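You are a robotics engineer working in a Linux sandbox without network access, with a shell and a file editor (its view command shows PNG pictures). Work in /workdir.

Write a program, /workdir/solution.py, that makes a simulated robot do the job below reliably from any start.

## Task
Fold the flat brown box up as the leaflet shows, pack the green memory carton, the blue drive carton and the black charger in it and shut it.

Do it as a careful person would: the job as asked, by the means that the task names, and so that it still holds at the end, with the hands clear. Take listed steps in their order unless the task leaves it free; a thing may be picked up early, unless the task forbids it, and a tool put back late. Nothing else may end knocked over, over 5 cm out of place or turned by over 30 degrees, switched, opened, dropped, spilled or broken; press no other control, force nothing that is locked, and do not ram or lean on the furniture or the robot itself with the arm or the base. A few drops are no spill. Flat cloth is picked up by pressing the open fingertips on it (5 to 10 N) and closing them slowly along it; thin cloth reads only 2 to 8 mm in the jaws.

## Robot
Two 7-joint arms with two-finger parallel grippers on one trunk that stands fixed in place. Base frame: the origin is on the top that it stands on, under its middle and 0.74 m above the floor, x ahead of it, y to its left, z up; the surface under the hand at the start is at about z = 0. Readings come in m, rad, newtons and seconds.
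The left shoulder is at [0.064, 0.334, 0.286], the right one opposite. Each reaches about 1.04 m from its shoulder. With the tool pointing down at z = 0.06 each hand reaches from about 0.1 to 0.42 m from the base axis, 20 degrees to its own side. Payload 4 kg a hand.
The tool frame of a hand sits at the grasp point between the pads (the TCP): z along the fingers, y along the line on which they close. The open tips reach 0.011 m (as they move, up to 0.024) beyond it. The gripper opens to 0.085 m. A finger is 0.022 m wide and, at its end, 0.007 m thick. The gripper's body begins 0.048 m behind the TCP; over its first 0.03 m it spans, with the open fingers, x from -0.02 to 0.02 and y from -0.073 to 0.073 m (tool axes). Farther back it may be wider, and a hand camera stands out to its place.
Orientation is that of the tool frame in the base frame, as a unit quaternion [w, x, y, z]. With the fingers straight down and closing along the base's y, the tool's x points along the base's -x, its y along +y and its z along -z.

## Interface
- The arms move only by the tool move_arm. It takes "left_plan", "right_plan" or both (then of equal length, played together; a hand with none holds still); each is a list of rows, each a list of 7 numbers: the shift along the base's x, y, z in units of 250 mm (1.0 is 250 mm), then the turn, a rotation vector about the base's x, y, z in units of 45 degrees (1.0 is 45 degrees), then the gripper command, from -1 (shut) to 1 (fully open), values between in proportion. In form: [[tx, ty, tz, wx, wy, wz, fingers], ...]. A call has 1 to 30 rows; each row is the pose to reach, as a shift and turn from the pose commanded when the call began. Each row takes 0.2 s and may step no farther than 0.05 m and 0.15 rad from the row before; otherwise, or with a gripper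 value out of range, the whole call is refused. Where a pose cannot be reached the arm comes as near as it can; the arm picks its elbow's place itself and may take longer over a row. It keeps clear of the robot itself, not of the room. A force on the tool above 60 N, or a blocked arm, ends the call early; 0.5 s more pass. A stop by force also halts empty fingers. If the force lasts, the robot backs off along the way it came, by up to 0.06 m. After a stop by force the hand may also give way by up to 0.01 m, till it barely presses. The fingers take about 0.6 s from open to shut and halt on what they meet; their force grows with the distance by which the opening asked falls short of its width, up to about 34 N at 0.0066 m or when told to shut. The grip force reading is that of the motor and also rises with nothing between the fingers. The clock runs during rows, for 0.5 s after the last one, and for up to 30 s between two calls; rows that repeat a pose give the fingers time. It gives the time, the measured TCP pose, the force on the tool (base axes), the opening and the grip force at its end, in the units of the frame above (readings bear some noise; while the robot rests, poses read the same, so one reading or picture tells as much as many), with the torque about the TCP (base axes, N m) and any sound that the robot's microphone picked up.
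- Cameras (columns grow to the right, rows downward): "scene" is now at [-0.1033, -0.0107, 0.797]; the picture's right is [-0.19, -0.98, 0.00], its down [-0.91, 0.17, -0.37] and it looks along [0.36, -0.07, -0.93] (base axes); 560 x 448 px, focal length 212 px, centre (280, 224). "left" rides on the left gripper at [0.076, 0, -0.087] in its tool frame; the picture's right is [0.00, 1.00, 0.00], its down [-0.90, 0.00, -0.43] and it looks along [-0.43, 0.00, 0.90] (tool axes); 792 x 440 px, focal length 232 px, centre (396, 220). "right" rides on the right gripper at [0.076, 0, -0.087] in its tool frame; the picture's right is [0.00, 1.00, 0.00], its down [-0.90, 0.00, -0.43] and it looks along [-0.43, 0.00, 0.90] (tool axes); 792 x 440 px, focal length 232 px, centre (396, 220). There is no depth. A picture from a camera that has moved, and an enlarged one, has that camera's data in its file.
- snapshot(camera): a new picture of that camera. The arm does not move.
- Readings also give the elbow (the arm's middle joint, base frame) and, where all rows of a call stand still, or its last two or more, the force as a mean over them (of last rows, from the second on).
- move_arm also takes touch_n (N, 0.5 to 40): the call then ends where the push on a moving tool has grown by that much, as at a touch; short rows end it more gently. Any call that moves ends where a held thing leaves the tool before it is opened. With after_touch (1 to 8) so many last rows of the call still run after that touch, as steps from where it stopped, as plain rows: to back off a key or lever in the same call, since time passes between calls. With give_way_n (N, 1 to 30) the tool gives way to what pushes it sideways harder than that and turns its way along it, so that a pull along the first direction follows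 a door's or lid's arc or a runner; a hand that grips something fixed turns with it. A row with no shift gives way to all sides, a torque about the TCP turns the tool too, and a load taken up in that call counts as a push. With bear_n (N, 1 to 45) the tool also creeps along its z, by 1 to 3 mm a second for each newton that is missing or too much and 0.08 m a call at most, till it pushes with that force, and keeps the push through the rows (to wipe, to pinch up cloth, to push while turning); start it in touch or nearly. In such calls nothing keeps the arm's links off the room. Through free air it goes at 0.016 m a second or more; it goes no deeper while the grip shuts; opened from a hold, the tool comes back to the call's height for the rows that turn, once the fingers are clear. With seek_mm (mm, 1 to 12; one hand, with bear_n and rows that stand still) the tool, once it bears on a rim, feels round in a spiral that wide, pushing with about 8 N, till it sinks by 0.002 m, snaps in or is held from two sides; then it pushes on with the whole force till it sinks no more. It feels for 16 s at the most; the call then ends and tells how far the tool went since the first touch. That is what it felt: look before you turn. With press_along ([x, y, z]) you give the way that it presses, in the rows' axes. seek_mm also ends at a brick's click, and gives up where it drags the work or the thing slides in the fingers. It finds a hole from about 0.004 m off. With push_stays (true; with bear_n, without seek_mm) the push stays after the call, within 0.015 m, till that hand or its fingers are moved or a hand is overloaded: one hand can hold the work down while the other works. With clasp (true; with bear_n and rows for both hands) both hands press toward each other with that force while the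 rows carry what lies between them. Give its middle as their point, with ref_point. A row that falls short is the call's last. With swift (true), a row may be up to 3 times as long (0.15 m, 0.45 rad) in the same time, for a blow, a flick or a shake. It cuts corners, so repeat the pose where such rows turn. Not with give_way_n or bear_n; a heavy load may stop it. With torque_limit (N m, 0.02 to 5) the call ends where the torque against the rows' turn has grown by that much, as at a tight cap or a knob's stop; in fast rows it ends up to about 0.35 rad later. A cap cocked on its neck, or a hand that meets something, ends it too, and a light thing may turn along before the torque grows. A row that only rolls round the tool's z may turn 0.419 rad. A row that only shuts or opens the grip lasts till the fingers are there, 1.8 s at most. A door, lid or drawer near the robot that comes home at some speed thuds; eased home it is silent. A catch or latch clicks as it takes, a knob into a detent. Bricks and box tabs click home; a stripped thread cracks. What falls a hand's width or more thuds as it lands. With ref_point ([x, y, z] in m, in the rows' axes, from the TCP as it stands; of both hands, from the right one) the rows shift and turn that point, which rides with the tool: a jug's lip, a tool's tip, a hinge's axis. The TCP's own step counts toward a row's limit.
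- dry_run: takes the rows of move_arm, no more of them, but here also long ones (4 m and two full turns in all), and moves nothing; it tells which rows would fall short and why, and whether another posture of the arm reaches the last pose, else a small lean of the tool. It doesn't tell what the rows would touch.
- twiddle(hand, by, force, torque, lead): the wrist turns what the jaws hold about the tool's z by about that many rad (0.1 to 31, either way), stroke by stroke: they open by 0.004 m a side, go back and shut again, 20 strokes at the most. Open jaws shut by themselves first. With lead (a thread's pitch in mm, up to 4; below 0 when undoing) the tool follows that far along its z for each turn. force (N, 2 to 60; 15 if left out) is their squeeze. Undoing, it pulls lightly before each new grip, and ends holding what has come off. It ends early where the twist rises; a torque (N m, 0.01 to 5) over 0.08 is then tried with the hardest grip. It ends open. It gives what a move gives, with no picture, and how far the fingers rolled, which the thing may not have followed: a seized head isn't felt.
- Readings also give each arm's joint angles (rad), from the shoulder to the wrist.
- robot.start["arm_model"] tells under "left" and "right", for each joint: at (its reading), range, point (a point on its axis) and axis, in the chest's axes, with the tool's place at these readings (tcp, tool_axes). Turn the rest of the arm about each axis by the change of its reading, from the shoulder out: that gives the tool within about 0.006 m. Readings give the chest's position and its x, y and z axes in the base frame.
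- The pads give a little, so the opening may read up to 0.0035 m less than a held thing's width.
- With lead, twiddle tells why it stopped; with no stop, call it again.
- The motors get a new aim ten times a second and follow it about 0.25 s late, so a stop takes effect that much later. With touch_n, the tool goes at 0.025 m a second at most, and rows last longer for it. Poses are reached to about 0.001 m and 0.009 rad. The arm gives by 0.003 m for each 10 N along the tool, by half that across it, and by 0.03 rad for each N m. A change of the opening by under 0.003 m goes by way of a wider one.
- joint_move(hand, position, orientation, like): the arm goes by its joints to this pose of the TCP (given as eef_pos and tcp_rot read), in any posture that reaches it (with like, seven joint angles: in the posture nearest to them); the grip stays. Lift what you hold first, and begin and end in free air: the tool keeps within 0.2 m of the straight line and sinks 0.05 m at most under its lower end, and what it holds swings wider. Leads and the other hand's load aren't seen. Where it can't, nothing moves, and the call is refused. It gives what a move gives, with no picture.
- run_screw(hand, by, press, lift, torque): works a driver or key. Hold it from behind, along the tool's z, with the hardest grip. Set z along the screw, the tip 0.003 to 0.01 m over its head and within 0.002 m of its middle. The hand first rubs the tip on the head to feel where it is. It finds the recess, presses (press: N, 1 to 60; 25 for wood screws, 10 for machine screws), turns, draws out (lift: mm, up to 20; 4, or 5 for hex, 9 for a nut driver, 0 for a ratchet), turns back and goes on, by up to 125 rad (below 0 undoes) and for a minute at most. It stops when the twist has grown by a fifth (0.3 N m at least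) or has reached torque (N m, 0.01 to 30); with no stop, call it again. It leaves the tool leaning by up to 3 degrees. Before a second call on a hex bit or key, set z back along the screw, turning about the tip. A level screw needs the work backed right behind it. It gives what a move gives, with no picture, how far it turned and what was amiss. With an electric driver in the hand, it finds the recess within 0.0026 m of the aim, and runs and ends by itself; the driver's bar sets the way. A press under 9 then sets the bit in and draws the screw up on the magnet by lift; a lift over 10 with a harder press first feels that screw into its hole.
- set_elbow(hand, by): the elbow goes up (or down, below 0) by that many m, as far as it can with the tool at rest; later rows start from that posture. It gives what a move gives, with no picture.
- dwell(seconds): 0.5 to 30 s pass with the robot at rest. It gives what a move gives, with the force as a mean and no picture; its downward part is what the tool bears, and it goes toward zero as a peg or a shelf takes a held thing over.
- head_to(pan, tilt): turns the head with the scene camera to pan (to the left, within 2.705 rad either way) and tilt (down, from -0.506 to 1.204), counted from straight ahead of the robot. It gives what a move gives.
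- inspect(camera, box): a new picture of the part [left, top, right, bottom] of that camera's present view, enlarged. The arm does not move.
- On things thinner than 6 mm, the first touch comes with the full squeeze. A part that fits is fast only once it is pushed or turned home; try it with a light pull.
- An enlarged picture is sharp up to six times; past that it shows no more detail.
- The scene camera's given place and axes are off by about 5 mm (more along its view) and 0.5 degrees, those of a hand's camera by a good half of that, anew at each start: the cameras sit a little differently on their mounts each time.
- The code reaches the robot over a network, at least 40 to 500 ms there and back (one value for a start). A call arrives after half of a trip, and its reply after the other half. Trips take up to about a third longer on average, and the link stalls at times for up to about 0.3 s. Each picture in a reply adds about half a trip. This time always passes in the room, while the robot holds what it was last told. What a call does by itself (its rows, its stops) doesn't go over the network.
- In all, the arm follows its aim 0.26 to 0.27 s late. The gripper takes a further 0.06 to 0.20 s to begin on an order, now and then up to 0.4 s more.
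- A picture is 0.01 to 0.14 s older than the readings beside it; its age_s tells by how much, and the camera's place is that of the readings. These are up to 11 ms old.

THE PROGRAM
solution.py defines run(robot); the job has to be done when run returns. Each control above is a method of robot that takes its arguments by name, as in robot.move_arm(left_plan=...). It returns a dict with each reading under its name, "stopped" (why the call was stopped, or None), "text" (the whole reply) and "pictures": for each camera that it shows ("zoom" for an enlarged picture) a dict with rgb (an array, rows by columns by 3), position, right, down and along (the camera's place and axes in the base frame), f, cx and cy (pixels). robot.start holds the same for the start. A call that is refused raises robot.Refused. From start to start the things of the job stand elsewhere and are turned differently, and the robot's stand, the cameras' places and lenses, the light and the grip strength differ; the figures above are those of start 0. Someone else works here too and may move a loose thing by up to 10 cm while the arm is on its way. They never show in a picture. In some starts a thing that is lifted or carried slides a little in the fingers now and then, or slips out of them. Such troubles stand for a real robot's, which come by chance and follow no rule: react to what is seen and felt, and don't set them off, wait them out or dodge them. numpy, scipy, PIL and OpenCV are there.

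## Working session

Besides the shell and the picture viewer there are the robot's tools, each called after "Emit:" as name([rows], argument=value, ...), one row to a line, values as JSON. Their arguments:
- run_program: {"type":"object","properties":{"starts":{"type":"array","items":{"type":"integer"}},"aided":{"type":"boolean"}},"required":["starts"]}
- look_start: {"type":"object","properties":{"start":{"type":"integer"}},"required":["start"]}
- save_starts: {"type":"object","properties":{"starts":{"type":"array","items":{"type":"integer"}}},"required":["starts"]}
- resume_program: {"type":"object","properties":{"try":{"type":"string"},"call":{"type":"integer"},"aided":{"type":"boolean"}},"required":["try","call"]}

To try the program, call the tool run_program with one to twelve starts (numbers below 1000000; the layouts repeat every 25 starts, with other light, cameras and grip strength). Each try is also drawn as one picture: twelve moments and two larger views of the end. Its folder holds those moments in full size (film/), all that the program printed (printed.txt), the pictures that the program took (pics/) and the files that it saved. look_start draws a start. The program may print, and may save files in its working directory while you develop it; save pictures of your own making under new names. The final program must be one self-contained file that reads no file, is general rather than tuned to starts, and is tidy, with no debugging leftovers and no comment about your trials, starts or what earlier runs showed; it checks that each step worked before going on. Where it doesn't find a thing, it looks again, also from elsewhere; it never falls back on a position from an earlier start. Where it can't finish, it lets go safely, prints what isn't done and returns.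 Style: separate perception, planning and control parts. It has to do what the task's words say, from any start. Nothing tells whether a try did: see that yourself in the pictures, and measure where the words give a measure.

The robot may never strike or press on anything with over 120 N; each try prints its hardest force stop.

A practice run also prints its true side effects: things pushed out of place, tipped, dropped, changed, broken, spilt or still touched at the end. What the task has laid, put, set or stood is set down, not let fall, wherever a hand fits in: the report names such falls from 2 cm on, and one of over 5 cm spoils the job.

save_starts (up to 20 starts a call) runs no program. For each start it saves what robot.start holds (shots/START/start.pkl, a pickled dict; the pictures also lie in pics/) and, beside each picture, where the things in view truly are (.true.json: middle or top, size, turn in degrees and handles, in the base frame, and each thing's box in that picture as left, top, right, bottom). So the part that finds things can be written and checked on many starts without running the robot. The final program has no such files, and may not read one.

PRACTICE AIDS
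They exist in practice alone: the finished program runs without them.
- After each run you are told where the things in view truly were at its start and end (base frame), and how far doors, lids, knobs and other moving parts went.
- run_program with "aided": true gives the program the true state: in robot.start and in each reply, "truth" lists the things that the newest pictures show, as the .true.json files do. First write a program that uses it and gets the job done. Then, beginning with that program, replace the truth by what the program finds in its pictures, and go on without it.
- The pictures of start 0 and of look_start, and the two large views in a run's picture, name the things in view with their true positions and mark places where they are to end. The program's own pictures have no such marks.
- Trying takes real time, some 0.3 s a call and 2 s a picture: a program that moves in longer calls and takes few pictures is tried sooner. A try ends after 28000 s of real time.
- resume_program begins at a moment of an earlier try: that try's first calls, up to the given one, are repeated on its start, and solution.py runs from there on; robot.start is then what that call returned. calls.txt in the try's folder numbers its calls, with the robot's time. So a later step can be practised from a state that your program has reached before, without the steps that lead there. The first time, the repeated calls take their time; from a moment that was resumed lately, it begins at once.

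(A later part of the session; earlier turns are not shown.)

View /workdir/runs/071_start323/film.png

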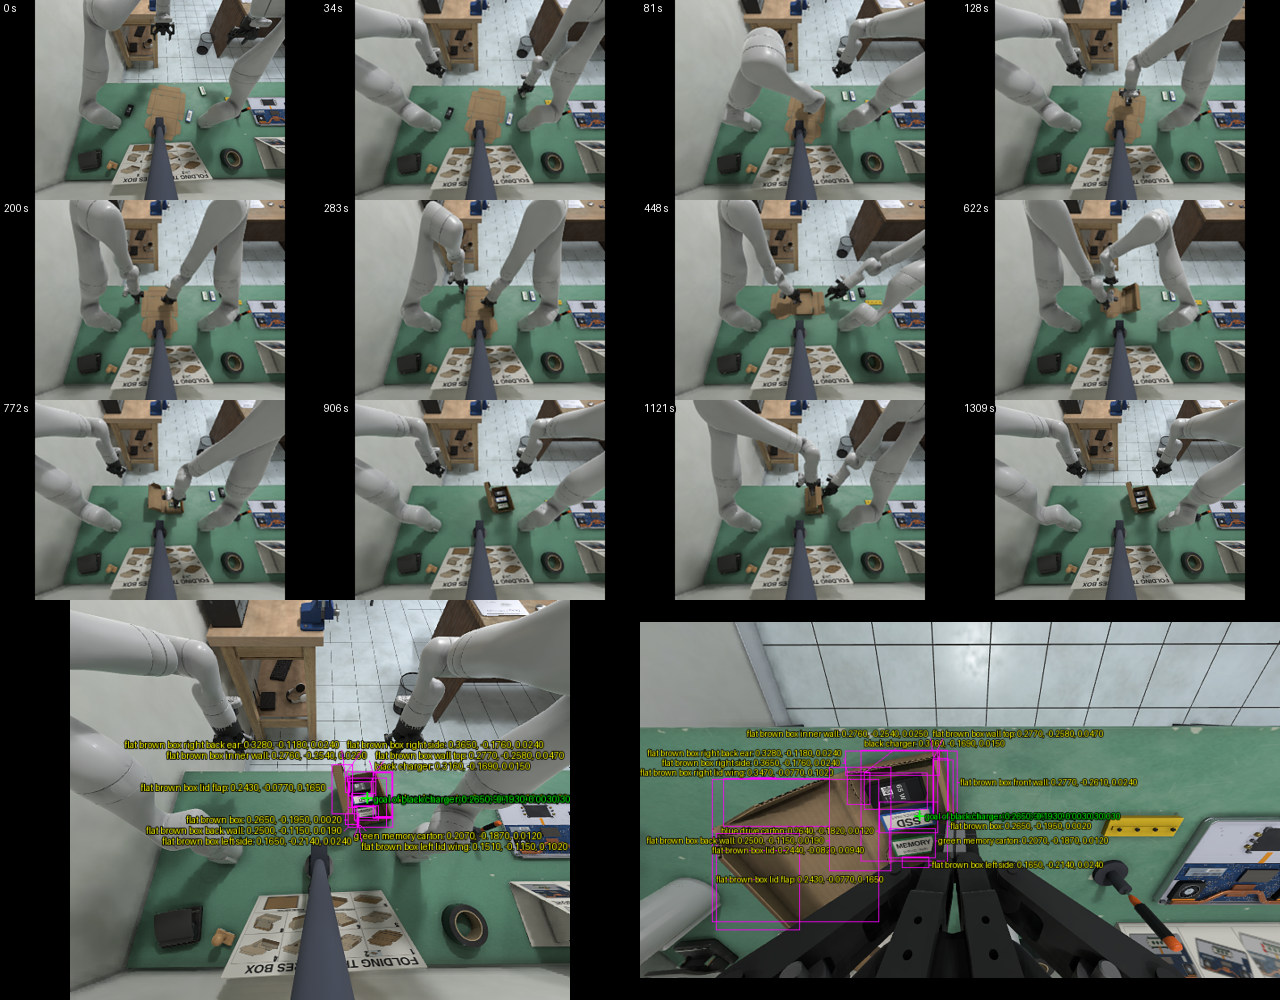

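```bash
cd /workdir; sed -n 322,386p src/5_job.py; ls runs/071_start323/pics | grep png | tail -80 | tr '\n' ' '; wc -l runs/071_start323/calls.txt; grep -n snapshot runs/071_start323/calls.txt | tail -3 | cut -c1-200
```

```text
    def slide_blank(self, goal):
        """Take the flat blank between the two hands, by its edges, and slide it to the goal."""
        arms, places = self.arms, places_between(self.box.place, goal, pitch=3)
        edges = plan_clasp(places)
        arms.travel(**{hand: [edges[hand](places[0], 10).raised(0.08)] for hand in HANDS})
        self.confirm_box(*HANDS)
        for off, up, step in ((10, 0.01, 0.045), (10, 0, 0.004), (-2.5, 0, 0.004)):
            arms.play({hand: straight_path(arms.aim[hand], [edges[hand](places[0], off).raised(up)], step, 8)
                       for hand in HANDS})
        arms.play({hand: [edges[hand](place, -2.5) for place in places] for hand in HANDS})
        arms.play({hand: [edges[hand](goal, off) for off in (1, 5, 9)] for hand in HANDS})
        self.box = replace(self.box, place=goal)

    def slide_box(self, goal):
        """Pinch a wall that stands and slide the box to the goal by it."""
        arms, start = self.arms, self.box.place
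        swing = wrap(goal.yaw - start.yaw)
        places = places_between(start, goal, swing % 360 if swing < -120 else swing)
        if self.latched and abs(swing) < 30:
            hand, path = 'right', [front_jaws(place, RIM_MIDDLE, ABOVE_ITEMS, 0, 0.0) for place in places]
        else:
            hand, path = plan_carry(self.box, 1, places)
        jaws = path[0].opened(0.04)
        arms.come_over(hand, jaws.raised(0.06), self.safe_height())
        self.confirm_box(OTHER[hand])
        if arms.move(hand, jaws, step=0.005, touch_n=6):
            raise Trouble('the fingers came down on the wall')
        arms.grip(hand, 0.0)
        arms.move(hand, *path[1:])
        arms.grip(hand, 0.04)
        arms.lift(hand, 0.06)
        self.box = replace(self.box, place=goal)

    def is_at(self, station, slack=12):
        distance, turned = self.box.place.strays(station)
        return distance < slack and turned < slack / 2

    def bring_box(self, station, slack=12):
        """Bring the part-folded box to the station, by a wall that already stands."""
        for _ in range(3):
            if self.is_at(station, slack):
                return
            self.clear_the_way()
            self.slide_box(station)
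            self.look(*[name for name in SIDES if self.box.angle(name) > 45 and not self.latched])
        raise Trouble('the box did not follow the hand')

    def bring_blank(self):
        for _ in range(4):
            self.clear_the_way()
            station = SIDES_STATION if sin(self.box.place.yaw) > 0 else TURNING_STATION
            if self.is_at(station):
                return
            self.slide_blank(station)
        raise Trouble('the blank did not follow the hands')

    # ---- folding

    def hold(self, hand, pose, force, slack=5):
        self.arms.press(hand, pose, force, self.safe_height())
        self.confirm_box(OTHER[hand], slack=slack)

    def wedge(self, hand, pusher, length, force, angle=0.0):
        """Push the fingers against the free edge of a panel; returns the radius at which they push with the force."""
        arms, low = self.arms, max((length - 10) * sin(angle) - 4, -2.2)
391_right.png 396_zoom.png 397_left.png 410_zoom.png 411_left.png 413_right.png 422_zoom.png 423_left.png 424_right.png 426_right.png 436_zoom.png 437_left.png 438_right.png 440_right.png 449_zoom.png 450_left.png 451_right.png 454_right.png 463_zoom.png 464_left.png 465_right.png 469_zoom.png 470_left.png 493_zoom.png 494_left.png 495_right.png 496_zoom.png 498_left.png 499_right.png 501_zoom.png 502_left.png 509_zoom.png 510_left.png 511_right.png 515_zoom.png 516_left.png 539_zoom.png 540_left.png 541_right.png 542_zoom.png 544_left.png 545_right.png 547_zoom.png 548_left.png 555_zoom.png 556_left.png 557_right.png 561_zoom.png 562_left.png 584_zoom.png 585_left.png 586_right.png 588_zoom.png 589_left.png 596_zoom.png 597_left.png 598_right.png 602_zoom.png 603_left.png 624_zoom.png 625_left.png 626_right.png 628_zoom.png 629_left.png 636_zoom.png 637_left.png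 638_right.png 656_zoom.png 657_left.png 658_right.png 660_zoom.png 661_left.png 668_zoom.png 669_left.png 670_right.png 675_zoom.png 676_left.png 698_zoom.png 699_left.png 700_right.png 642 runs/071_start323/calls.txt
618:618 1255.7 s snapshot
641:641 1308.8 s snapshot
642:642 1309.1 s snapshot
```

```bash
cd /workdir; python3 -c "
from PIL import Image
d='runs/071_start323/pics/'
n=['463_zoom','464_left','465_right','493_zoom','494_left','495_right']
W=Image.new('RGB',(1980,900))
for i,k in enumerate(n):
    im=Image.open(d+k+'.png').convert('RGB'); print(im.size)
    im.thumbnail((660,450)); W.paste(im,((i%3)*660,(i//3)*450))
W.save('/tmp/v.png')
"; sed -n 400,440p runs/071_start323/calls.txt | cut -c1-200
```

```text
(560, 448)
(792, 440)
(792, 440)
(560, 448)
(792, 440)
(792, 440)
400 807.1 s inspect
401 807.4 s snapshot
402 807.7 s snapshot
403 814.4 s move_arm
404 814.6 s snapshot
405 816.3 s move_arm
406 818.0 s move_arm
407 819.8 s move_arm
408 823.7 s move_arm
409 827.2 s move_arm
410 828.6 s move_arm
411 829.7 s move_arm
412 833.6 s move_arm
413 833.8 s inspect
414 834.1 s snapshot
415 834.4 s snapshot
416 837.5 s move_arm
417 839.7 s move_arm
418 840.6 s move_arm
419 840.8 s inspect
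420 841.1 s snapshot
421 845.6 s move_arm
422 846.9 s move_arm
423 852.1 s move_arm
424 853.4 s move_arm
425 857.1 s move_arm
426 858.6 s move_arm
427 863.4 s move_arm
428 865.9 s move_arm
429 867.2 s move_arm
430 868.5 s move_arm
431 869.6 s move_arm
432 870.7 s move_arm
433 871.8 s move_arm
434 872.8 s move_arm
435 873.7 s move_arm
436 874.6 s move_arm
437 877.1 s move_arm
438 879.6 s move_arm
439 888.3 s dwell
440 890.2 s move_arm
```

View /tmp/v.png

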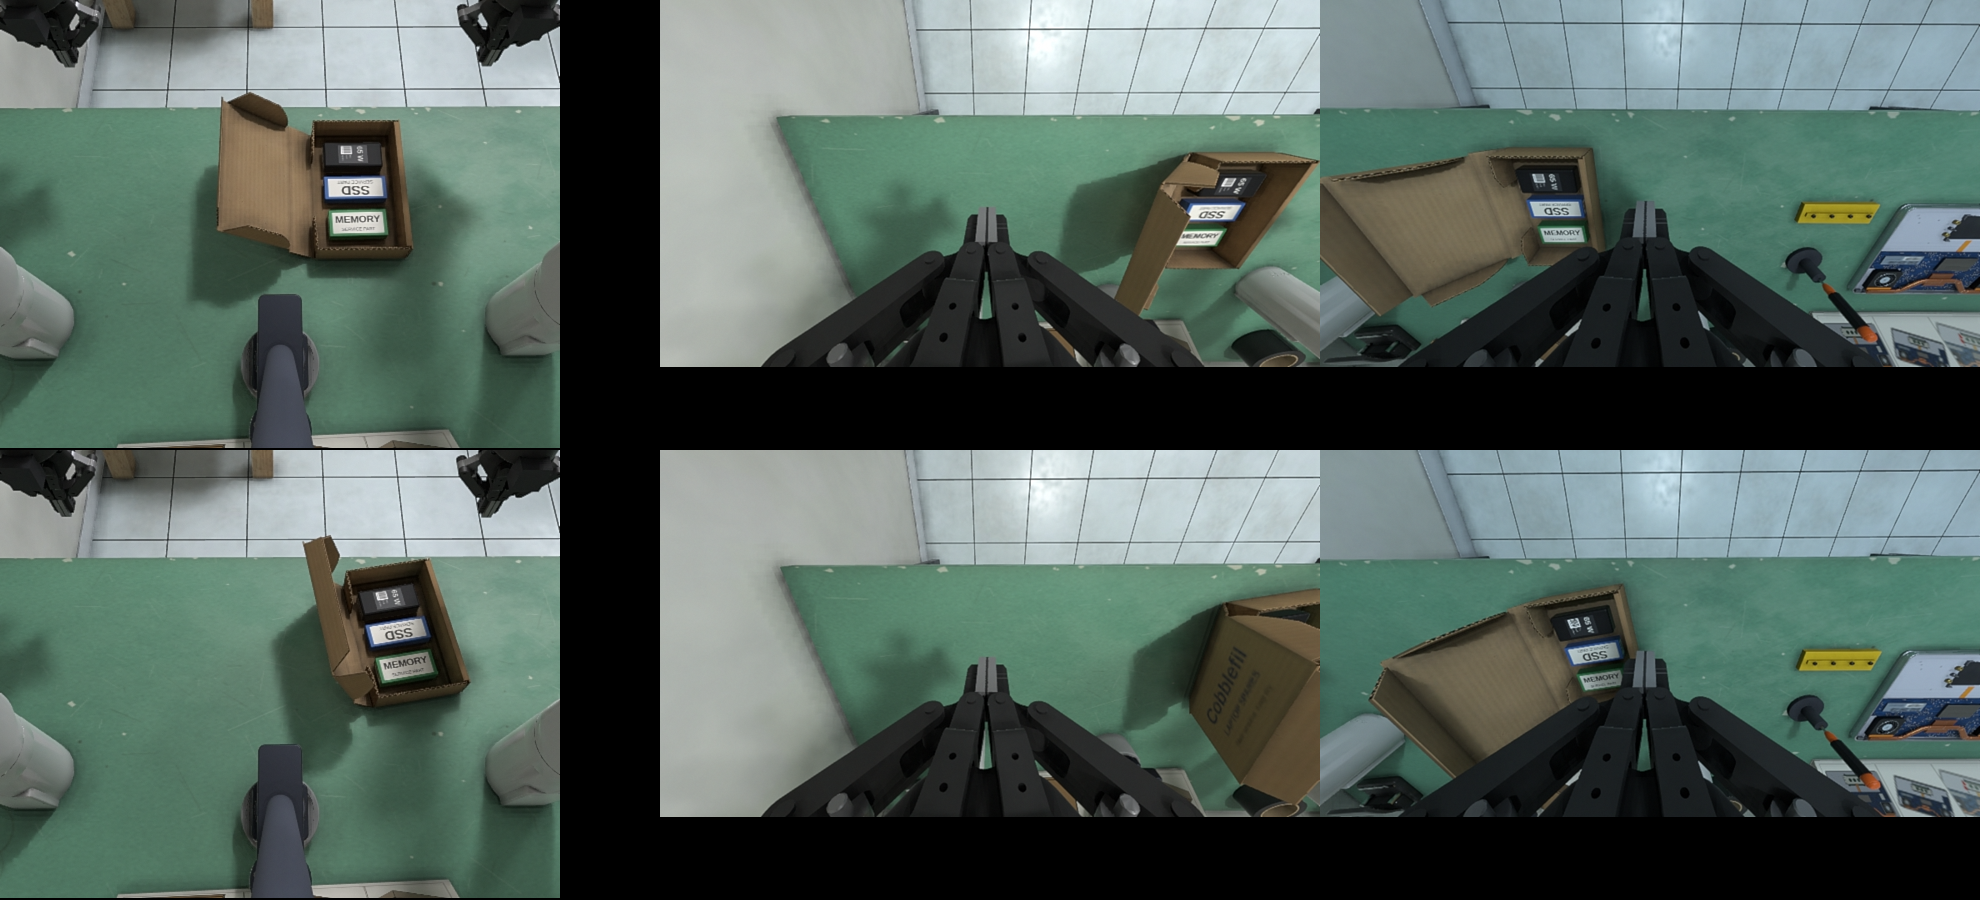

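```bash
cd /workdir; cat dev/closeups.py; cat src/2_perception.py
```

```text
import sys,glob,json,cv2,numpy as np
sys.path.insert(0,'/workdir')
from main import *
def load(f):
    c=json.load(open(f[:-4]+'.json')); p={k:(np.array(v) if isinstance(v,list) else v) for k,v in c.items()}
    p['rgb']=cv2.imread(f)[:,:,::-1].copy(); return p
for run in sys.argv[1:]:
    fs=sorted(glob.glob('/workdir/runs/%s/pics/*.png'%run),key=lambda f:int(f.split('/')[-1].split('_')[0]))
    bench=bench_colour([load(f) for f in fs[4:7]])
    print(run)
    last={}
    for f in fs[4:]:
        p=load(f); name=f.split('/')[-1][:-4]
        if 'zoom' not in name and p['position'][2]>0.21: continue
        v=plain_view('scene' if 'zoom' in name else name.split('_')[1],p,bench_colour([p]))
        for it in ITEMS:
            l=find_item([v],it)
            if not l: continue
            if 'zoom' in name:
                if it not in last or np.hypot(l.x-last[it].x,l.y-last[it].y)>0.012: print('  ',name,it.name[:5],'%.0f,%.0f,%.0f'%(1000*l.x,1000*l.y,l.yaw%180)); last[it]=l
            elif np.hypot(l.x-p['position'][0]-0.17*p['along'][0],l.y-p['position'][1]-0.17*p['along'][1])<0.04: print('     close',name,it.name[:5],'%.0f,%.0f,%.0f'%(1000*l.x,1000*l.y,l.yaw%180))


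# ======================================================================================================
# Perception: colours, the box's outline, the items and the bare bench
# ======================================================================================================

CARD_REDNESS = 0.52


def square(size):
    return np.ones((size, size), np.uint8)


def chroma(rgb):
    """Brightness, log(red / green) and log(blue / green); shade leaves the last two as they are."""
    image = cv2.GaussianBlur(rgb.astype(np.float32), (0, 0), 0.8) + 2
    return image[..., 1], np.log(image[..., 0] / image[..., 1]), np.log(image[..., 2] / image[..., 1])


def bench_colour(pictures):
    """The green bench's brightness and chroma in these pictures of one camera."""
    samples = []
    for picture in pictures:
        level, red, blue = chroma(picture['rgb'])
        green = (red + blue < -0.38) & (red < -0.1) & (level > 30)
        samples.append(np.column_stack([level[green], red[green], blue[green]]))
    samples = np.concatenate(samples)
    if len(samples) < 500:
        raise Trouble('the bench is not in view')
    return np.median(samples, axis=0)


class Colours:
    """A picture sorted by colour, measured from the colour of the bench."""

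    def __init__(self, rgb, bench):
        level, red, blue = chroma(rgb)
        self.level = level / bench[0]
        self.redness = red - bench[1]
        self.blueness = blue - bench[2] + 0.173 * self.redness
        matt = (self.blueness > -0.16) & (self.blueness < 0.1) & (self.level > 0.22)
        self.card = matt & (self.redness >= CARD_REDNESS / 2) & (self.redness < 0.85)
        self.bench = matt & (self.redness < CARD_REDNESS / 2) & (self.redness > -0.16)
        self.votes = self.card.astype(np.float32) - self.bench

    def white(self, least_level):
        return (np.abs(self.redness - 0.34) < 0.16) & (np.abs(self.blueness - 0.18) < 0.12) & (self.level > least_level)

    def black(self, most_level, with_deep_shade=False):
        grey = (self.redness > 0.14) & (self.blueness > 0.06) | with_deep_shade & (self.level < 0.17)
        return cv2.morphologyEx((grey & (self.level < most_level)).astype(np.uint8), cv2.MORPH_OPEN, square(3))


@dataclass(frozen=True)
class View:
    """A picture with its camera: the rows of axes are the picture's right, its down and the line of sight."""
    camera: str
    origin: np.ndarray
    axes: np.ndarray
    focal: float
    centre: np.ndarray
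    colours: Colours

    def remounted(self, error):
        """With the camera shifted (mm) and turned (degrees) along and about its own axes."""
        turned = Rotation.from_rotvec(np.radians(error[3:])).as_matrix()
        return replace(self, origin=self.origin + error[:3] @ self.axes / 1000, axes=turned.T @ self.axes)

    def project(self, points):
        seen = (points - self.origin) @ self.axes.T
        return self.centre + self.focal * seen[..., :2] / np.maximum(seen[..., 2:], 0.02)

    def on_level(self, pixels, height):
        rays = np.column_stack([(pixels - self.centre) / self.focal, np.ones(len(pixels))]) @ self.axes
        return self.origin + rays * (height - self.origin[2]) / np.minimum(rays[:, 2:], -0.05)

    def sample(self, image, pixels):
        """The image's values at an array [row, column, uv] of pixels; zero outside the picture."""
        pixels = pixels.astype(np.float32)
        return cv2.remap(image.astype(np.float32), pixels[..., 0], pixels[..., 1], cv2.INTER_LINEAR)

    def silhouette(self, solids):
        mask = np.zeros(self.colours.card.shape, np.uint8)
        for corners in solids:
            hull = cv2.convexHull(np.round(16 * self.project(corners.reshape(-1, 3))).astype(np.int32))
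            cv2.fillConvexPoly(mask, hull, 1, shift=4)
        return mask


def climb(score, start, steps, halvings):
    """Raise the score by steps along each parameter, halving the steps whenever none of them helps."""
    best, steps = np.array(start, float), np.array(steps, float)
    top = score(best)
    for _ in range(halvings + 1):
        for _ in range(25):
            before = top
            for move in np.concatenate([np.diag(steps), -np.diag(steps)]):
                if (value := score(best + move)) > top:
                    best, top = best + move, value
            if top == before:
                break
        steps /= 2
    return best, top


def box_corners(box):
    return np.concatenate([slab.reshape(-1, 3) for slab in box.slabs().values()])


@dataclass(frozen=True)
class EdgeMarks:
    """Points on the model's outline, each as a blend of two corners, and where a picture shows that outline."""
    first: np.ndarray
    second: np.ndarray
    share: np.ndarray
    normals: np.ndarray
    found: np.ndarray

    def misses(self, view, corners):
        points = corners[self.first] * (1 - self.share) + corners[self.second] * self.share
        return ((view.project(points) - self.found) * self.normals).sum(axis=1)


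def mark_edges(view, box, span):
    """Look up to span pixels to either side of the model's outline for the change from card to bench."""
    slabs = list(box.slabs().values())
    pixels = view.project(box_corners(box))
    first, second, share, normals, offset = [], [], [], [], 0
    for slab in slabs:
        own = pixels[offset:offset + slab.size // 3]
        hull = cv2.convexHull(own.astype(np.float32), returnPoints=False).ravel()
        for start, end in zip(hull, np.roll(hull, -1)):
            side = own[end] - own[start]
            length = np.linalg.norm(side)
            for along in np.arange(3, min(length, 400) - 2, 4):
                first.append(offset + start)
                second.append(offset + end)
                share.append([along / length])
                normals.append((side[1] / length, -side[0] / length))
        offset += len(own)
    first, second, share, normals = np.array(first), np.array(second), np.array(share), np.array(normals)
    points = pixels[first] * (1 - share) + pixels[second] * share
    steps = np.arange(-span - 3, span + 4)
    lines = points[:, None] + steps[None, :, None] * normals[:, None]
    on_outline = view.sample(view.silhouette(slabs), lines)[:, span + 5:span + 8].max(axis=1) < 0.5
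    excess = view.sample(view.colours.redness, lines) - CARD_REDNESS / 2
    votes = view.sample(view.colours.votes, lines)
    here, beyond = excess[:, 3:-4], excess[:, 4:-3]
    crossing = ((here >= 0) & (beyond < 0) & (votes[:, :-7] + votes[:, 1:-6] > 1.5)
                & (votes[:, 6:-1] + votes[:, 7:] < -1.5))
    offsets = np.where(crossing, steps[3:-4] + here / np.maximum(here - beyond, 1e-6), np.inf)
    nearest = offsets[np.arange(len(offsets)), np.abs(offsets).argmin(axis=1)]
    good = on_outline & np.isfinite(nearest)
    return EdgeMarks(first[good], second[good], share[good], normals[good],
                     points[good] + nearest[good, None] * normals[good])


def varied(box, change, free):
    """The box shifted (mm), turned and with the free angles changed (degrees)."""
    place = Place(box.place.x + change[0] / 1000, box.place.y + change[1] / 1000, box.place.yaw + change[2])
    return replace(box, place=place).folded({name: box.angle(name) + by for name, by in zip(free, change[3:])})


def cover(views, box):
    """How much more card than bench the box's silhouette covers in the views."""
    slabs = box.slabs().values()
    return sum(cv2.sumElems(view.colours.votes * view.silhouette(slabs))[0] for view in views)


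def fit_edges(views, box, free, cameras=(), spans=(4, 3)):
    """Fit the box to the outlines in the views, and with it the mounts of the named cameras."""
    count = 3 + len(free)
    spread = np.array([100, 100, 50] + [8] * len(free) + [4, 4, 4, 0.4, 0.4, 0.4] * len(cameras))

    def unpack(change):
        errors = dict(zip(cameras, change[count:].reshape(-1, 6)))
        placed = [view.remounted(errors[view.camera]) if cameras else view for view in views]
        return varied(box, change[:count], free), placed, errors

    def misses(change):
        trial, placed, _ = unpack(change)
        corners = box_corners(trial)
        return np.concatenate([mark.misses(view, corners) for mark, view in zip(marks, placed)] + [change / spread])

    change = np.zeros(len(spread))
    for span in spans:
        trial, placed, _ = unpack(change)
        marks = [mark_edges(view, trial, span) for view in placed]
        change = least_squares(misses, change, loss='soft_l1', f_scale=0.5, max_nfev=12).x
    trial, _, errors = unpack(change)
    return trial, errors


GOOD_FIT, POOR_FIT = 0.008, 0.05


def mismatch(views, box):
    """The share of the pixels along the box's outline that show card outside it or bench inside it."""
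    near, far = square(7), square(19)
    wrong = total = 0
    for view in views:
        shape = view.silhouette(box.slabs().values())
        outside = cv2.dilate(shape, far) > cv2.dilate(shape, near)
        inside = cv2.erode(shape, near) > cv2.erode(shape, far)
        wrong += (view.colours.card & outside).sum() + (view.colours.bench & inside).sum()
        total += np.count_nonzero(view.colours.votes[outside | inside])
    return wrong / total if total > 1000 else 1.0


def settle_place(views, box):
    change, _ = climb(lambda change: cover(views, varied(box, change, ())), (0, 0, 0), (12, 12, 4), 2)
    return varied(box, change, ())


def settle_angles(views, box, names, pitch):
    """Try the named angles together through their whole range; where the pictures can't tell, they stay."""
    ranges = [(box.angle(name), *range(0, 111, pitch)) for name in names]
    trials = [box.folded(dict(zip(names, angles))) for angles in itertools.product(*ranges)]
    return max(trials, key=lambda trial: cover(views, trial)
               - 1.5 * sum(abs(trial.angle(name) - box.angle(name)) for name in names))


def box_guesses(views, box, free):
    """Fits of the box: first near to what is believed, then with all folds free, then from other places."""
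    def fitted(box, chains):
        for names in chains:
            box = settle_angles(views, box, names, 5 if len(names) == 1 else 10)
        box = settle_place(views, box)
        for name in dict.fromkeys(itertools.chain(*chains)):
            box = settle_angles(views, box, [name], 5)
        return fit_edges(views, box, list(dict.fromkeys(itertools.chain(*chains))))[0]

    named = [[name] for name in free]
    every = [['front wall', 'inner wall'], ['back wall', 'lid']] + [[name] for name in PANELS if name != 'base']
    yield fitted(box, named)
    yield fitted(settle_place(views, box), named)
    yield fitted(box, every)
    if box.angle('back wall') > 10:
        yield fitted(replace(box, tipped=not box.tipped), named + [['back wall']])
    starts = itertools.product((-70, 0, 70), (-70, 0, 70), (-30, 0, 30))
    box = max((settle_place(views, varied(box, start, ())) for start in starts), key=lambda trial: cover(views, trial))
    yield fitted(box, named)
    yield fitted(box, every)


def track_box(views, box, free):
    """The box as the views show it, starting from what is believed and with the named angles left free.

    If no guess fits well, the best one is taken; the wilder it is, the better it has to fit.
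    """
    fits = []
    for rank, guess in enumerate(box_guesses(views, box, free)):
        misfit = mismatch(views, guess)
        if misfit < GOOD_FIT:
            return guess
        fits.append((misfit + rank * GOOD_FIT / 2, misfit, guess))
    _, misfit, guess = min(fits, key=lambda fit: fit[0])
    if misfit > POOR_FIT:
        raise Trouble('the box does not look as it should')
    return guess


GRID = 0.004
GRID_X, GRID_Y = np.meshgrid(np.arange(-0.16, 0.52, GRID), np.arange(-0.8, 0.8, GRID), indexing='ij')


def from_above(view, image):
    """The image as it lies on the bench, over the grid."""
    return view.sample(image, view.project(np.stack([GRID_X, GRID_Y, np.zeros_like(GRID_X)], axis=-1)))


def find_blank(view):
    """The flat blank's rough place, by matching its outline at every turn."""
    votes = np.pad(from_above(view, view.colours.votes), 65)
    best = (-np.inf, None)
    for yaw in range(-180, 180, 4):
        middle = Place(0, 0, yaw).point(0, BLANK_MIDDLE)
        shape = np.zeros((131, 131), np.uint8)
        for slab in Box(Place(-middle[0], -middle[1], yaw)).slabs().values():
            cv2.fillConvexPoly(shape, np.round(slab[0, :, 1::-1] / GRID + 65).astype(np.int32), 1)
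        pattern = 2.0 * shape.astype(np.float32) - cv2.dilate(shape, square(11))
        _, score, _, (column, row) = cv2.minMaxLoc(cv2.matchTemplate(votes, pattern, cv2.TM_CCORR))
        if score / shape.sum() > best[0]:
            best = (score / shape.sum(), Place(GRID_X[row, 0] - middle[0], GRID_Y[0, column] - middle[1], yaw))
    if best[0] < 0.6:
        raise Trouble('the flat box is not to be seen')
    return Box(best[1])


class Cameras:
    """Turns pictures into views, with each camera's colour cast and the error of its mount taken out."""

    def __init__(self, pictures):
        """Calibrates on (camera, picture) pairs that show the flat blank, the first one all of it."""
        names = sorted({camera for camera, _ in pictures})
        self.bench = {name: bench_colour([picture for camera, picture in pictures if camera == name]) for name in names}
        self.errors = {name: np.zeros(6) for name in names}
        views = [self.view(*pair) for pair in pictures]
        self.blank, self.errors = fit_edges(views, find_blank(views[0]), (), names, spans=(14, 8, 4, 3))
        if mismatch([view.remounted(self.errors[view.camera]) for view in views], self.blank) > 2 * GOOD_FIT:
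            raise Trouble('the pictures of the flat box do not agree')

    def view(self, camera, picture):
        return plain_view(camera, picture, self.bench[camera]).remounted(self.errors[camera])


def plain_view(camera, picture, bench):
    axes = np.array([picture['right'], picture['down'], picture['along']], float)
    return View(camera, np.array(picture['position'], float), axes, float(picture['f']),
                np.array([picture['cx'], picture['cy']]) - 0.5, Colours(picture['rgb'], bench))


def work_window(view):
    """The part of the head camera's picture that shows where the box is worked on."""
    pixels = view.project(np.array(list(itertools.product((-0.05, 0.46), (-0.34, 0.34), (0, 0.06)))))
    return [int(edge) for edge in (*pixels.min(axis=0), *pixels.max(axis=0))]


def bench_ends(view):
    """How far the bench runs to the right and to the left (as y) and ahead (as x), as far as the grid goes."""
    bare = cv2.erode((from_above(view, view.colours.bench) > 0.9).astype(np.uint8), square(3))
    columns, rows = GRID_Y[0, bare.sum(axis=0) > 3], GRID_X[bare.sum(axis=1) > 10, 0]
    return columns.min() - GRID, columns.max() + GRID, rows.max() + GRID


LABEL_SHARE = (0.81, 0.88)


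def outlines(mask):
    return [outline for outline in cv2.findContours(mask.astype(np.uint8), cv2.RETR_LIST, cv2.CHAIN_APPROX_NONE)[0]
            if len(outline) > 30]


def overlap(mask, other):
    return cv2.countNonZero(mask & other) / max(cv2.countNonZero(mask | other), 1)


def rough_lie(view, outline, item, height, least_share):
    """(x, y, yaw) in millimetres of a patch at this height, or None if it is off the bench or of the wrong size."""
    flat = view.on_level(cv2.convexHull(outline)[:, 0].astype(float), height / 1000)[:, :2]
    (x, y), sizes, angle = cv2.minAreaRect((1000 * flat).astype(np.float32))
    fits = 0.5 < min(sizes) / item.width < 2 and least_share < max(sizes) / item.length < 1.6
    if fits and GRID_X.min() < x / 1000 < 0.46 and abs(y) < 720:
        return x, y, angle - 90 * (sizes[0] > sizes[1])
    return None


def item_mark(item, lie):
    """The solid by which an item is known: the charger's rounded black body, or the white label on a carton."""
    if item is CHARGER:
        return item.corners(lie, 1, item.height - 1, margin=-1.2)
    label = replace(item, width=item.width * LABEL_SHARE[0], length=item.length * LABEL_SHARE[1])
    return label.corners(lie, item.height)


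def mark_outlines(view, item):
    """Outlines of the patches that have the colour of the item's mark."""
    if item is CHARGER:
        return [outline for level, deep in itertools.product((0.6, 1.1), (False, True))
                for outline in outlines(view.colours.black(level, deep))]
    return outlines(view.colours.white(0.75))


def looks_like(view, item, lie):
    """Whether the item's top looks right: a carton's coloured rim, or the charger's bar code between plain ends."""
    colours = view.colours
    if item is CHARGER:
        x, y = np.meshgrid(np.arange(-14, 15, 2), np.arange(-38, 39, 2))
        spots = lie.to_room(np.column_stack([x.ravel(), y.ravel(), np.full(x.size, item.height)]))
        level = view.sample(colours.level, view.project(spots).reshape(*x.shape, 2))
        ends, middle = level[np.abs(y) > 27], level[np.abs(y) < 20]
        body = np.median(ends)
        return body < 1 and np.percentile(middle, 93) > max(1.45 * body, body + 0.2, 1.25 * np.percentile(ends, 95))
    rim = view.silhouette([item.corners(lie, item.height)]) > view.silhouette([item_mark(item, lie)])
    if not rim.any():
        return False
    blueness, redness = np.median(colours.blueness[rim]), np.median(colours.redness[rim])
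    return blueness > 0.3 if item is DRIVE else blueness < 0.15 and redness < 0.2


def item_sightings(view, item, floor):
    """(match, lie) for each patch in the view that has the shape and colours of the item, lying face up."""
    def lie_at(at):
        return Lie(at[0] / 1000, at[1] / 1000, at[2], floor)

    def match(at):
        return overlap(view.silhouette([item_mark(item, lie_at(at))]), blob)

    sightings = []
    for outline in mark_outlines(view, item):
        if start := rough_lie(view, outline, item, floor + item.height * (0.5 if item is CHARGER else 1), 0.6):
            blob = cv2.fillConvexPoly(np.zeros(view.colours.card.shape, np.uint8), cv2.convexHull(outline), 1)
            at, top = climb(match, start, (4, 4, 8), 4)
            if top > 0.78 and looks_like(view, item, lie_at(at)):
                fullness = cv2.contourArea(outline) / cv2.contourArea(cv2.convexHull(outline))
                sightings.append((top * fullness, lie_at(at)))
    return sightings


def find_item(views, item, floor=0.0):
    """How the item lies flat on that floor, from the view that shows it best, or None."""
    sightings = [sighting for view in views for sighting in item_sightings(view, item, floor)]
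    return max(sightings, key=lambda sighting: sighting[0])[1] if sightings else None


def body_patches(view, item):
    """The pixels that may show any side of the item. Black that runs off the picture is the robot's own."""
    colours = view.colours
    if item is CHARGER:
        _, parts = cv2.connectedComponents(colours.black(0.7))
        body = ~np.isin(parts, np.concatenate([[0], parts[0], parts[-1]]))
    else:
        count, parts = cv2.connectedComponents(colours.white(0.45).astype(np.uint8))
        blue, green = colours.blueness > 0.33, (colours.redness < 0.08) & (colours.blueness < 0.15)
        by_blue, by_green = (np.bincount(parts[cv2.dilate(rim.astype(np.uint8), square(7)) > 0], minlength=count)
                             for rim in (blue, green))
        labels = np.flatnonzero(by_green > 3 * by_blue if item is MEMORY else 3 * by_blue > by_green)
        tinted = green & (colours.redness < -0.2) if item is MEMORY else blue
        rimmed = cv2.dilate(np.isin(parts, labels[labels > 0]).astype(np.uint8), square(5)) > 0
        body = tinted & (colours.level > 0.1) | rimmed
    body = cv2.morphologyEx(body.astype(np.uint8), cv2.MORPH_CLOSE, square(7))
    return cv2.drawContours(body, cv2.findContours(body, cv2.RETR_EXTERNAL, cv2.CHAIN_APPROX_SIMPLE)[0], -1, 1, -1)


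def find_fallen_item(views, item, further_views=(), near=None):
    """How the item lies, be it leaning or face down, by its silhouettes; or None if none of the views shows it well.

    The further views only help with the fit, and so does a lie that it is believed to be near.
    """
    def lie_at(at):
        x, y, yaw, height, pitch, roll = at
        centred = Lie(x / 1000, y / 1000, yaw, height, pitch, roll)
        x, y, floor = centred.to_room([(0, 0, -item.height / 2)])[0]
        return replace(centred, x=x, y=y, floor=1000 * floor)

    def score(at):
        corners = item.corners(lie_at(at), 0, item.height, margin=-0.8)
        covered = [cv2.sumElems(vote * view.silhouette([corners]))[0] for view, vote in zip(all_views, votes)]
        sunk = max(-1000 * corners[:, 2].min(), 0)
        return weights @ covered - 0.03 * sunk - np.abs(at[4:]) @ (0.002, 0.004)

    def match(view, lie, outline):
        shape = view.silhouette([item.corners(lie, 0, item.height)])
        return overlap(shape, cv2.drawContours(np.zeros_like(shape), [outline], -1, 1, -1))

    def starts_for(view, outline):
        if near and match(view, near, outline) > 0.3:
            x, y, z = 1000 * near.to_room([(0, 0, item.height / 2)])[0]
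            yield x, y, near.yaw, z, near.pitch, near.roll
        if rough := rough_lie(view, outline, item, 25, 0.5):
            yield from ((*rough, height, pitch, 0) for height, pitch in ((12, 0), (35, -35), (35, 35), (55, 0)))

    all_views = [*views, *further_views]
    patches = [body_patches(view, item) for view in all_views]
    votes = [np.where(patch, 1, -0.4 * view.colours.card - view.colours.bench).astype(np.float32)
             for view, patch in zip(all_views, patches)]
    fits = []
    for witness, patch in zip(views, patches):
        for outline in outlines(patch):
            if not (starts := list(starts_for(witness, outline))):
                continue
            pixel_sizes = [np.linalg.norm(1000 * view.origin - (*starts[0][:2], 25)) / view.focal for view in all_views]
            weights = np.square(pixel_sizes) / (item.width * item.length)
            at, top = max((climb(score, at, (8, 8, 12, 8, 16, 16), 3) for at in starts), key=lambda fit: fit[1])
            if top > 1 and match(witness, lie_at(at), outline) > 0.58:
                fits.append((top, lie_at(at)))
    if not fits:
        return None
    lie = max(fits, key=lambda fit: fit[0])[1]
    if max(abs(lie.pitch), abs(lie.roll)) < 20 and lie.floor < 17:
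        return Lie(lie.x, lie.y, lie.yaw, float(np.clip(lie.floor, 0, CARD)))
    return lie


class BenchMap:
    """Where the bench is bare, and how far it is from each spot to anything that is not part of the job."""

    def __init__(self, views, box, places, lifted):
        def footprint(solids, margin):
            mask = np.zeros(GRID_X.shape, np.uint8)
            for corners in solids:
                cells = (corners.reshape(-1, 3)[:, 1::-1] - (GRID_Y.min(), GRID_X.min())) / GRID
                cv2.fillConvexPoly(mask, cv2.convexHull(np.round(cells).astype(np.int32)), 1)
            return cv2.dilate(mask, square(2 * margin + 1)) > 0

        seen = np.any([from_above(view, view.colours.bench) > 0.5 for view in views], axis=0)
        seen = cv2.morphologyEx(seen.astype(np.uint8), cv2.MORPH_CLOSE, square(5)) > 0
        items = {item: item.corners(place, 0) for item, place in places.items()}
        others = [corners for item, corners in items.items() if item is not lifted]
        self.bare = (seen | footprint([items[lifted]], 4)) & ~footprint(others, 1) & ~footprint(box.slabs().values(), 9)
        harmless = seen | footprint([*items.values(), *box.slabs().values()], 4)
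        harmless |= GRID_X > GRID_X[seen.sum(axis=1) > 40].max() - 0.02
        self.room = GRID * cv2.distanceTransform(harmless.astype(np.uint8), cv2.DIST_L2, 3)

    @staticmethod
    def cells(points):
        rows, columns = np.round((points[:, :2] - (GRID_X.min(), GRID_Y.min())) / GRID).astype(int).T
        return np.clip(rows, 0, GRID_X.shape[0] - 1), np.clip(columns, 0, GRID_X.shape[1] - 1)

    def is_bare(self, place, half_width, half_length):
        spots = itertools.product(half_width * np.linspace(-1, 1, 15), half_length * np.linspace(-1, 1, 17), [0])
        return self.bare[self.cells(place.to_room(list(spots)))].all()

    def room_at(self, points):
        return self.room[self.cells(points)]
```

```bash
cd /workdir; cat src/1_geometry.py
```

```text
"""Fold the flat mailer box as the leaflet shows, pack the three items into it and shut it.

The file has five parts: geometry, perception, planning, control, and the job that ties them together.
Places in the room are in metres, places on the box in millimetres, and all angles in degrees.
"""
import itertools
import re
from dataclasses import dataclass, field, replace

import cv2
import numpy as np
from scipy.optimize import least_squares
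from scipy.spatial.transform import Rotation

HANDS = ('left', 'right')
OTHER = {'left': 'right', 'right': 'left'}
SIDE = {'left': 1, 'right': -1}
AHEAD, LEFTWARD, UP = np.eye(3)


class Trouble(Exception):
    """A step did not go as it should."""


# ======================================================================================================
# Geometry: the hand, the box and the items
# ======================================================================================================

def sin(angle):
    return np.sin(np.radians(angle))


def cos(angle):
    return np.cos(np.radians(angle))


def wrap(angle):
    return (angle + 180) % 360 - 180


def azimuth(vector):
    return np.degrees(np.arctan2(vector[1], vector[0]))


def heading(angle):
    return np.array([cos(angle), sin(angle), 0.0])


def turn(axis, angle):
    return Rotation.from_rotvec(np.radians(angle) * np.asarray(axis, float))


FULL_GAP = 0.0852
FINGER_HALF_WIDTH = 0.011
SHUT_TIP_HALF_THICKNESS = 0.0065
WRIST_BEHIND_TCP = 0.31


def tip_reach(gap):
    """How far the finger tips stand beyond the TCP at this opening."""
    return np.sqrt(0.0575 ** 2 - (0.037 - (FULL_GAP - gap) / 2) ** 2) - 0.033


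def attitude(camera_toward, *leans):
    """Fingers down with the camera on the given side; each (direction, angle) then leans the wrist that way."""
    rot = turn(UP, azimuth(camera_toward)) * turn(AHEAD, 180)
    for direction, angle in leans:
        rot = turn(np.cross(UP, direction), angle) * rot
    return rot


@dataclass(frozen=True)
class Pose:
    """Place of the TCP, orientation of the tool and opening of the fingers."""
    pos: np.ndarray
    rot: Rotation
    gap: float = 0.0

    @property
    def along(self):
        return self.rot.apply(UP)

    @property
    def wrist(self):
        return self.pos - WRIST_BEHIND_TCP * self.along

    def shifted(self, by):
        return replace(self, pos=self.pos + by)

    def raised(self, by):
        return self.shifted(by * UP)

    def at_least(self, height):
        return self.raised(max(height - self.pos[2], 0.0))

    def backed(self, by):
        return self.shifted(-by * self.along)

    def opened(self, gap):
        return replace(self, gap=gap)

    def apart(self, other):
        """Distance and angle from another pose."""
        return np.linalg.norm(self.pos - other.pos), np.degrees((self.rot * other.rot.inv()).magnitude())


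def tips_on(point, rot, gap=0.0):
    """The pose whose tips are centred over the point, their lowest corner at its height."""
    axes = rot.as_matrix()
    droop = FINGER_HALF_WIDTH * abs(axes[2, 0]) + (SHUT_TIP_HALF_THICKNESS + gap / 2) * abs(axes[2, 1])
    return Pose(point - axes[:, 2] * tip_reach(gap) + droop * UP, rot, gap)


def tips_around(point, rot, gap):
    """The pose that has the point midway between its tips."""
    return Pose(point - rot.apply(UP) * tip_reach(gap), rot, gap)


@dataclass(frozen=True)
class Place:
    """Where a thing lies on the bench. On the box, x runs to its right and y from its front to its lid."""
    x: float
    y: float
    yaw: float

    def axis(self, x, y):
        return x * heading(self.yaw) + y * heading(self.yaw + 90)

    def point(self, x, y, z=0.0):
        return np.array([self.x, self.y, z / 1000]) + self.axis(x, y) / 1000

    def to_room(self, points):
        return turn(UP, self.yaw).apply(np.asarray(points, float) / 1000) + self.point(0, 0)

    def to_own(self, points):
        return turn(UP, -self.yaw).apply(points - self.point(0, 0)) * 1000

    def strays(self, other):
        """Distance in millimetres and turn in degrees from another place."""
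        return 1000 * np.hypot(self.x - other.x, self.y - other.y), abs(wrap(self.yaw - other.yaw))


@dataclass(frozen=True)
class Lie(Place):
    """An item's place, with the height of its underside and how it is tipped along and across its length."""
    floor: float = 0.0
    pitch: float = 0.0
    roll: float = 0.0

    @property
    def tipping(self):
        return turn(self.axis(1, 0), self.pitch) * turn(self.axis(0, 1), self.roll)

    @property
    def is_flat(self):
        return self.pitch == self.roll == 0 and self.floor <= CARD

    def to_room(self, points):
        return self.tipping.apply(super().to_room(points) - self.point(0, 0)) + self.point(0, 0, self.floor)

    def turned_round(self):
        return replace(self, yaw=self.yaw + 180, pitch=-self.pitch, roll=-self.roll)

    def named_like(self, other):
        """The same lie, its length counted in the same sense as that of the other."""
        return self.turned_round() if cos(self.yaw - other.yaw) < 0 else self

    def agrees_with(self, other):
        distance, turned = self.strays(other)
        return (np.hypot(distance, self.floor - other.floor) < 12 and turned < 10
                and np.hypot(self.pitch - other.pitch, self.roll - other.roll) < 15)


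CARD = 3.0
SIDE_CREASE, WALL_CREASE, LID_CREASE, FLAP_CREASE, WING_CREASE = 101.5, 66.4, 111.7, 234.7, 97.0
EAR_CREASE = {-1: -63.3, 1: 62.5}
SIDE_LENGTH, WING_LENGTH, FLAP_LENGTH = 45.0, 36.0, 36.3
RIM_MIDDLE, RIM_HEIGHT = -63.0, 48.3
BLANK_MIDDLE = 53.0


@dataclass(frozen=True)
class Panel:
    """A convex piece of the flat blank, hinged to its parent along a crease through a point."""
    parent: str
    crease: tuple
    axis: tuple
    outline: tuple


def side_name(side, part):
    return ('left ' if side < 0 else 'right ') + part


def ear_name(side, end):
    return side_name(side, 'front ear' if end < 0 else 'back ear')


def blank_panels():
    def strip(near, near_width, far, far_width):
        return (-near_width, near), (near_width, near), (far_width, far), (-far_width, far)

    panels = {
        'base': Panel('', (0, 0), (1, 0), strip(-WALL_CREASE, SIDE_CREASE, WALL_CREASE, SIDE_CREASE)),
        'front wall': Panel('base', (0, -WALL_CREASE), (-1, 0), strip(-WALL_CREASE, 101.5, -111.7, 101.5)),
        'wall top': Panel('front wall', (0, -111.7), (-1, 0), strip(-111.7, 97.5, -118.8, 97.5)),
        'inner wall': Panel('wall top', (0, -118.8), (-1, 0), strip(-118.8, 97.5, -161.5, 97.5)),
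        'back wall': Panel('base', (0, WALL_CREASE), (1, 0), strip(WALL_CREASE, 101.5, LID_CREASE, 101.5)),
        'lid': Panel('back wall', (0, LID_CREASE), (1, 0), strip(LID_CREASE, 97, FLAP_CREASE, 97)),
        'lid flap': Panel('lid', (0, FLAP_CREASE), (1, 0), strip(FLAP_CREASE, 89.5, 271, 80.5)),
    }
    for side in (-1, 1):
        def mirrored(*corners):
            return tuple((side * x, y) for x, y in corners)

        wall = side_name(side, 'side')
        panels[wall] = Panel('base', (side * SIDE_CREASE, 0), (0, -side),
                             mirrored((101.5, -63.3), (146.5, -63.3), (146.5, 62.5), (101.5, 62.5)))
        panels[ear_name(side, -1)] = Panel(wall, (0, EAR_CREASE[-1]), (-1, 0), mirrored(
            (104, -63.3), (144.4, -63.3), (144.4, -102), (133.5, -122), (104, -122)))
        panels[ear_name(side, 1)] = Panel(wall, (0, EAR_CREASE[1]), (1, 0), mirrored(
            (104, 62.5), (144.4, 62.5), (144.4, 96), (133.5, 116), (104, 116)))
        panels[side_name(side, 'lid wing')] = Panel('lid', (side * WING_CREASE, 0), (0, -side), mirrored(
            (97, 115), (120, 135), (133, 160), (133, 213), (97, 228)))
    return panels


PANELS = blank_panels()


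@dataclass(frozen=True)
class Box:
    """The box's place and fold angles. When tipped, its back wall lies on the bench and the tray stands up."""
    place: Place
    angles: dict = field(default_factory=dict)
    tipped: bool = False

    def angle(self, name):
        return self.angles.get(name, 0.0)

    @property
    def is_flat(self):
        return all(angle < 10 for angle in self.angles.values())

    def folded(self, angles):
        return replace(self, angles={**self.angles, **angles})

    def slabs(self):
        """For each panel, the corners of its two faces in the room, as an array [face, corner, xyz]."""
        def hinge(panel, angle):
            matrix = turn((*panel.axis, 0), angle).as_matrix()
            pivot = np.array([*panel.crease, CARD / 2])
            return matrix, pivot - matrix @ pivot

        frames = {'': hinge(PANELS['back wall'], -self.angle('back wall') if self.tipped else 0)}
        to_room, origin = turn(UP, self.place.yaw).as_matrix() / 1000, self.place.point(0, 0)
        slabs = {}
        for name, panel in PANELS.items():
            (outer, outer_shift), (own, own_shift) = frames[panel.parent], hinge(panel, self.angle(name))
            matrix, shift = frames[name] = outer @ own, outer @ own_shift + outer_shift
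            corners = np.array([[(x, y, z) for x, y in panel.outline] for z in (0, CARD)])
            slabs[name] = (corners @ matrix.T + shift) @ to_room.T + origin
        return slabs

    def outline_points(self):
        """Points along the edges of all panels."""
        rims = [slab[1] for slab in self.slabs().values()]
        return np.concatenate([np.linspace(rim, np.roll(rim, 1, 0), 9).reshape(-1, 3) for rim in rims])


def places_between(start, goal, swing=None, pitch=5.0):
    """Places that take the blank from start to goal, turning it about its middle.

    Its corners swing no farther ahead than they lie at either end, as things may stand there.
    """
    def front_of(place):
        return Box(place).outline_points()[:, 0].max()

    swing = wrap(goal.yaw - start.yaw) if swing is None else swing
    first, last = start.point(0, BLANK_MIDDLE), goal.point(0, BLANK_MIDDLE)
    count = int(max(abs(swing) / pitch, np.linalg.norm(last - first) / 0.012)) + 2
    limit = max(front_of(start), front_of(goal)) + 0.004
    places = []
    for share in np.linspace(0, 1, count):
        yaw = start.yaw + share * swing
        x, y, _ = first + share * (last - first) - heading(yaw + 90) * BLANK_MIDDLE / 1000
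        places.append(Place(x - max(front_of(Place(x, y, yaw)) - limit, 0), y, yaw))
    return places


@dataclass(frozen=True)
class Item:
    """A thing to pack: its size in millimetres (its length runs along its own y) and its slot in the box."""
    name: str
    width: float
    length: float
    height: float
    slot: float

    def corners(self, lie, *heights, margin=0.0):
        x, y = self.width / 2 + margin, self.length / 2 + margin
        return lie.to_room(list(itertools.product((-x, x), (-y, y), heights)))


MEMORY = Item('green memory carton', 40, 84, 18, -54)
DRIVE = Item('blue drive carton', 36, 92, 18, 0)
CHARGER = Item('black charger', 42, 90, 24, 54)
ITEMS = (MEMORY, DRIVE, CHARGER)
SLOT_Y = 2.0
```

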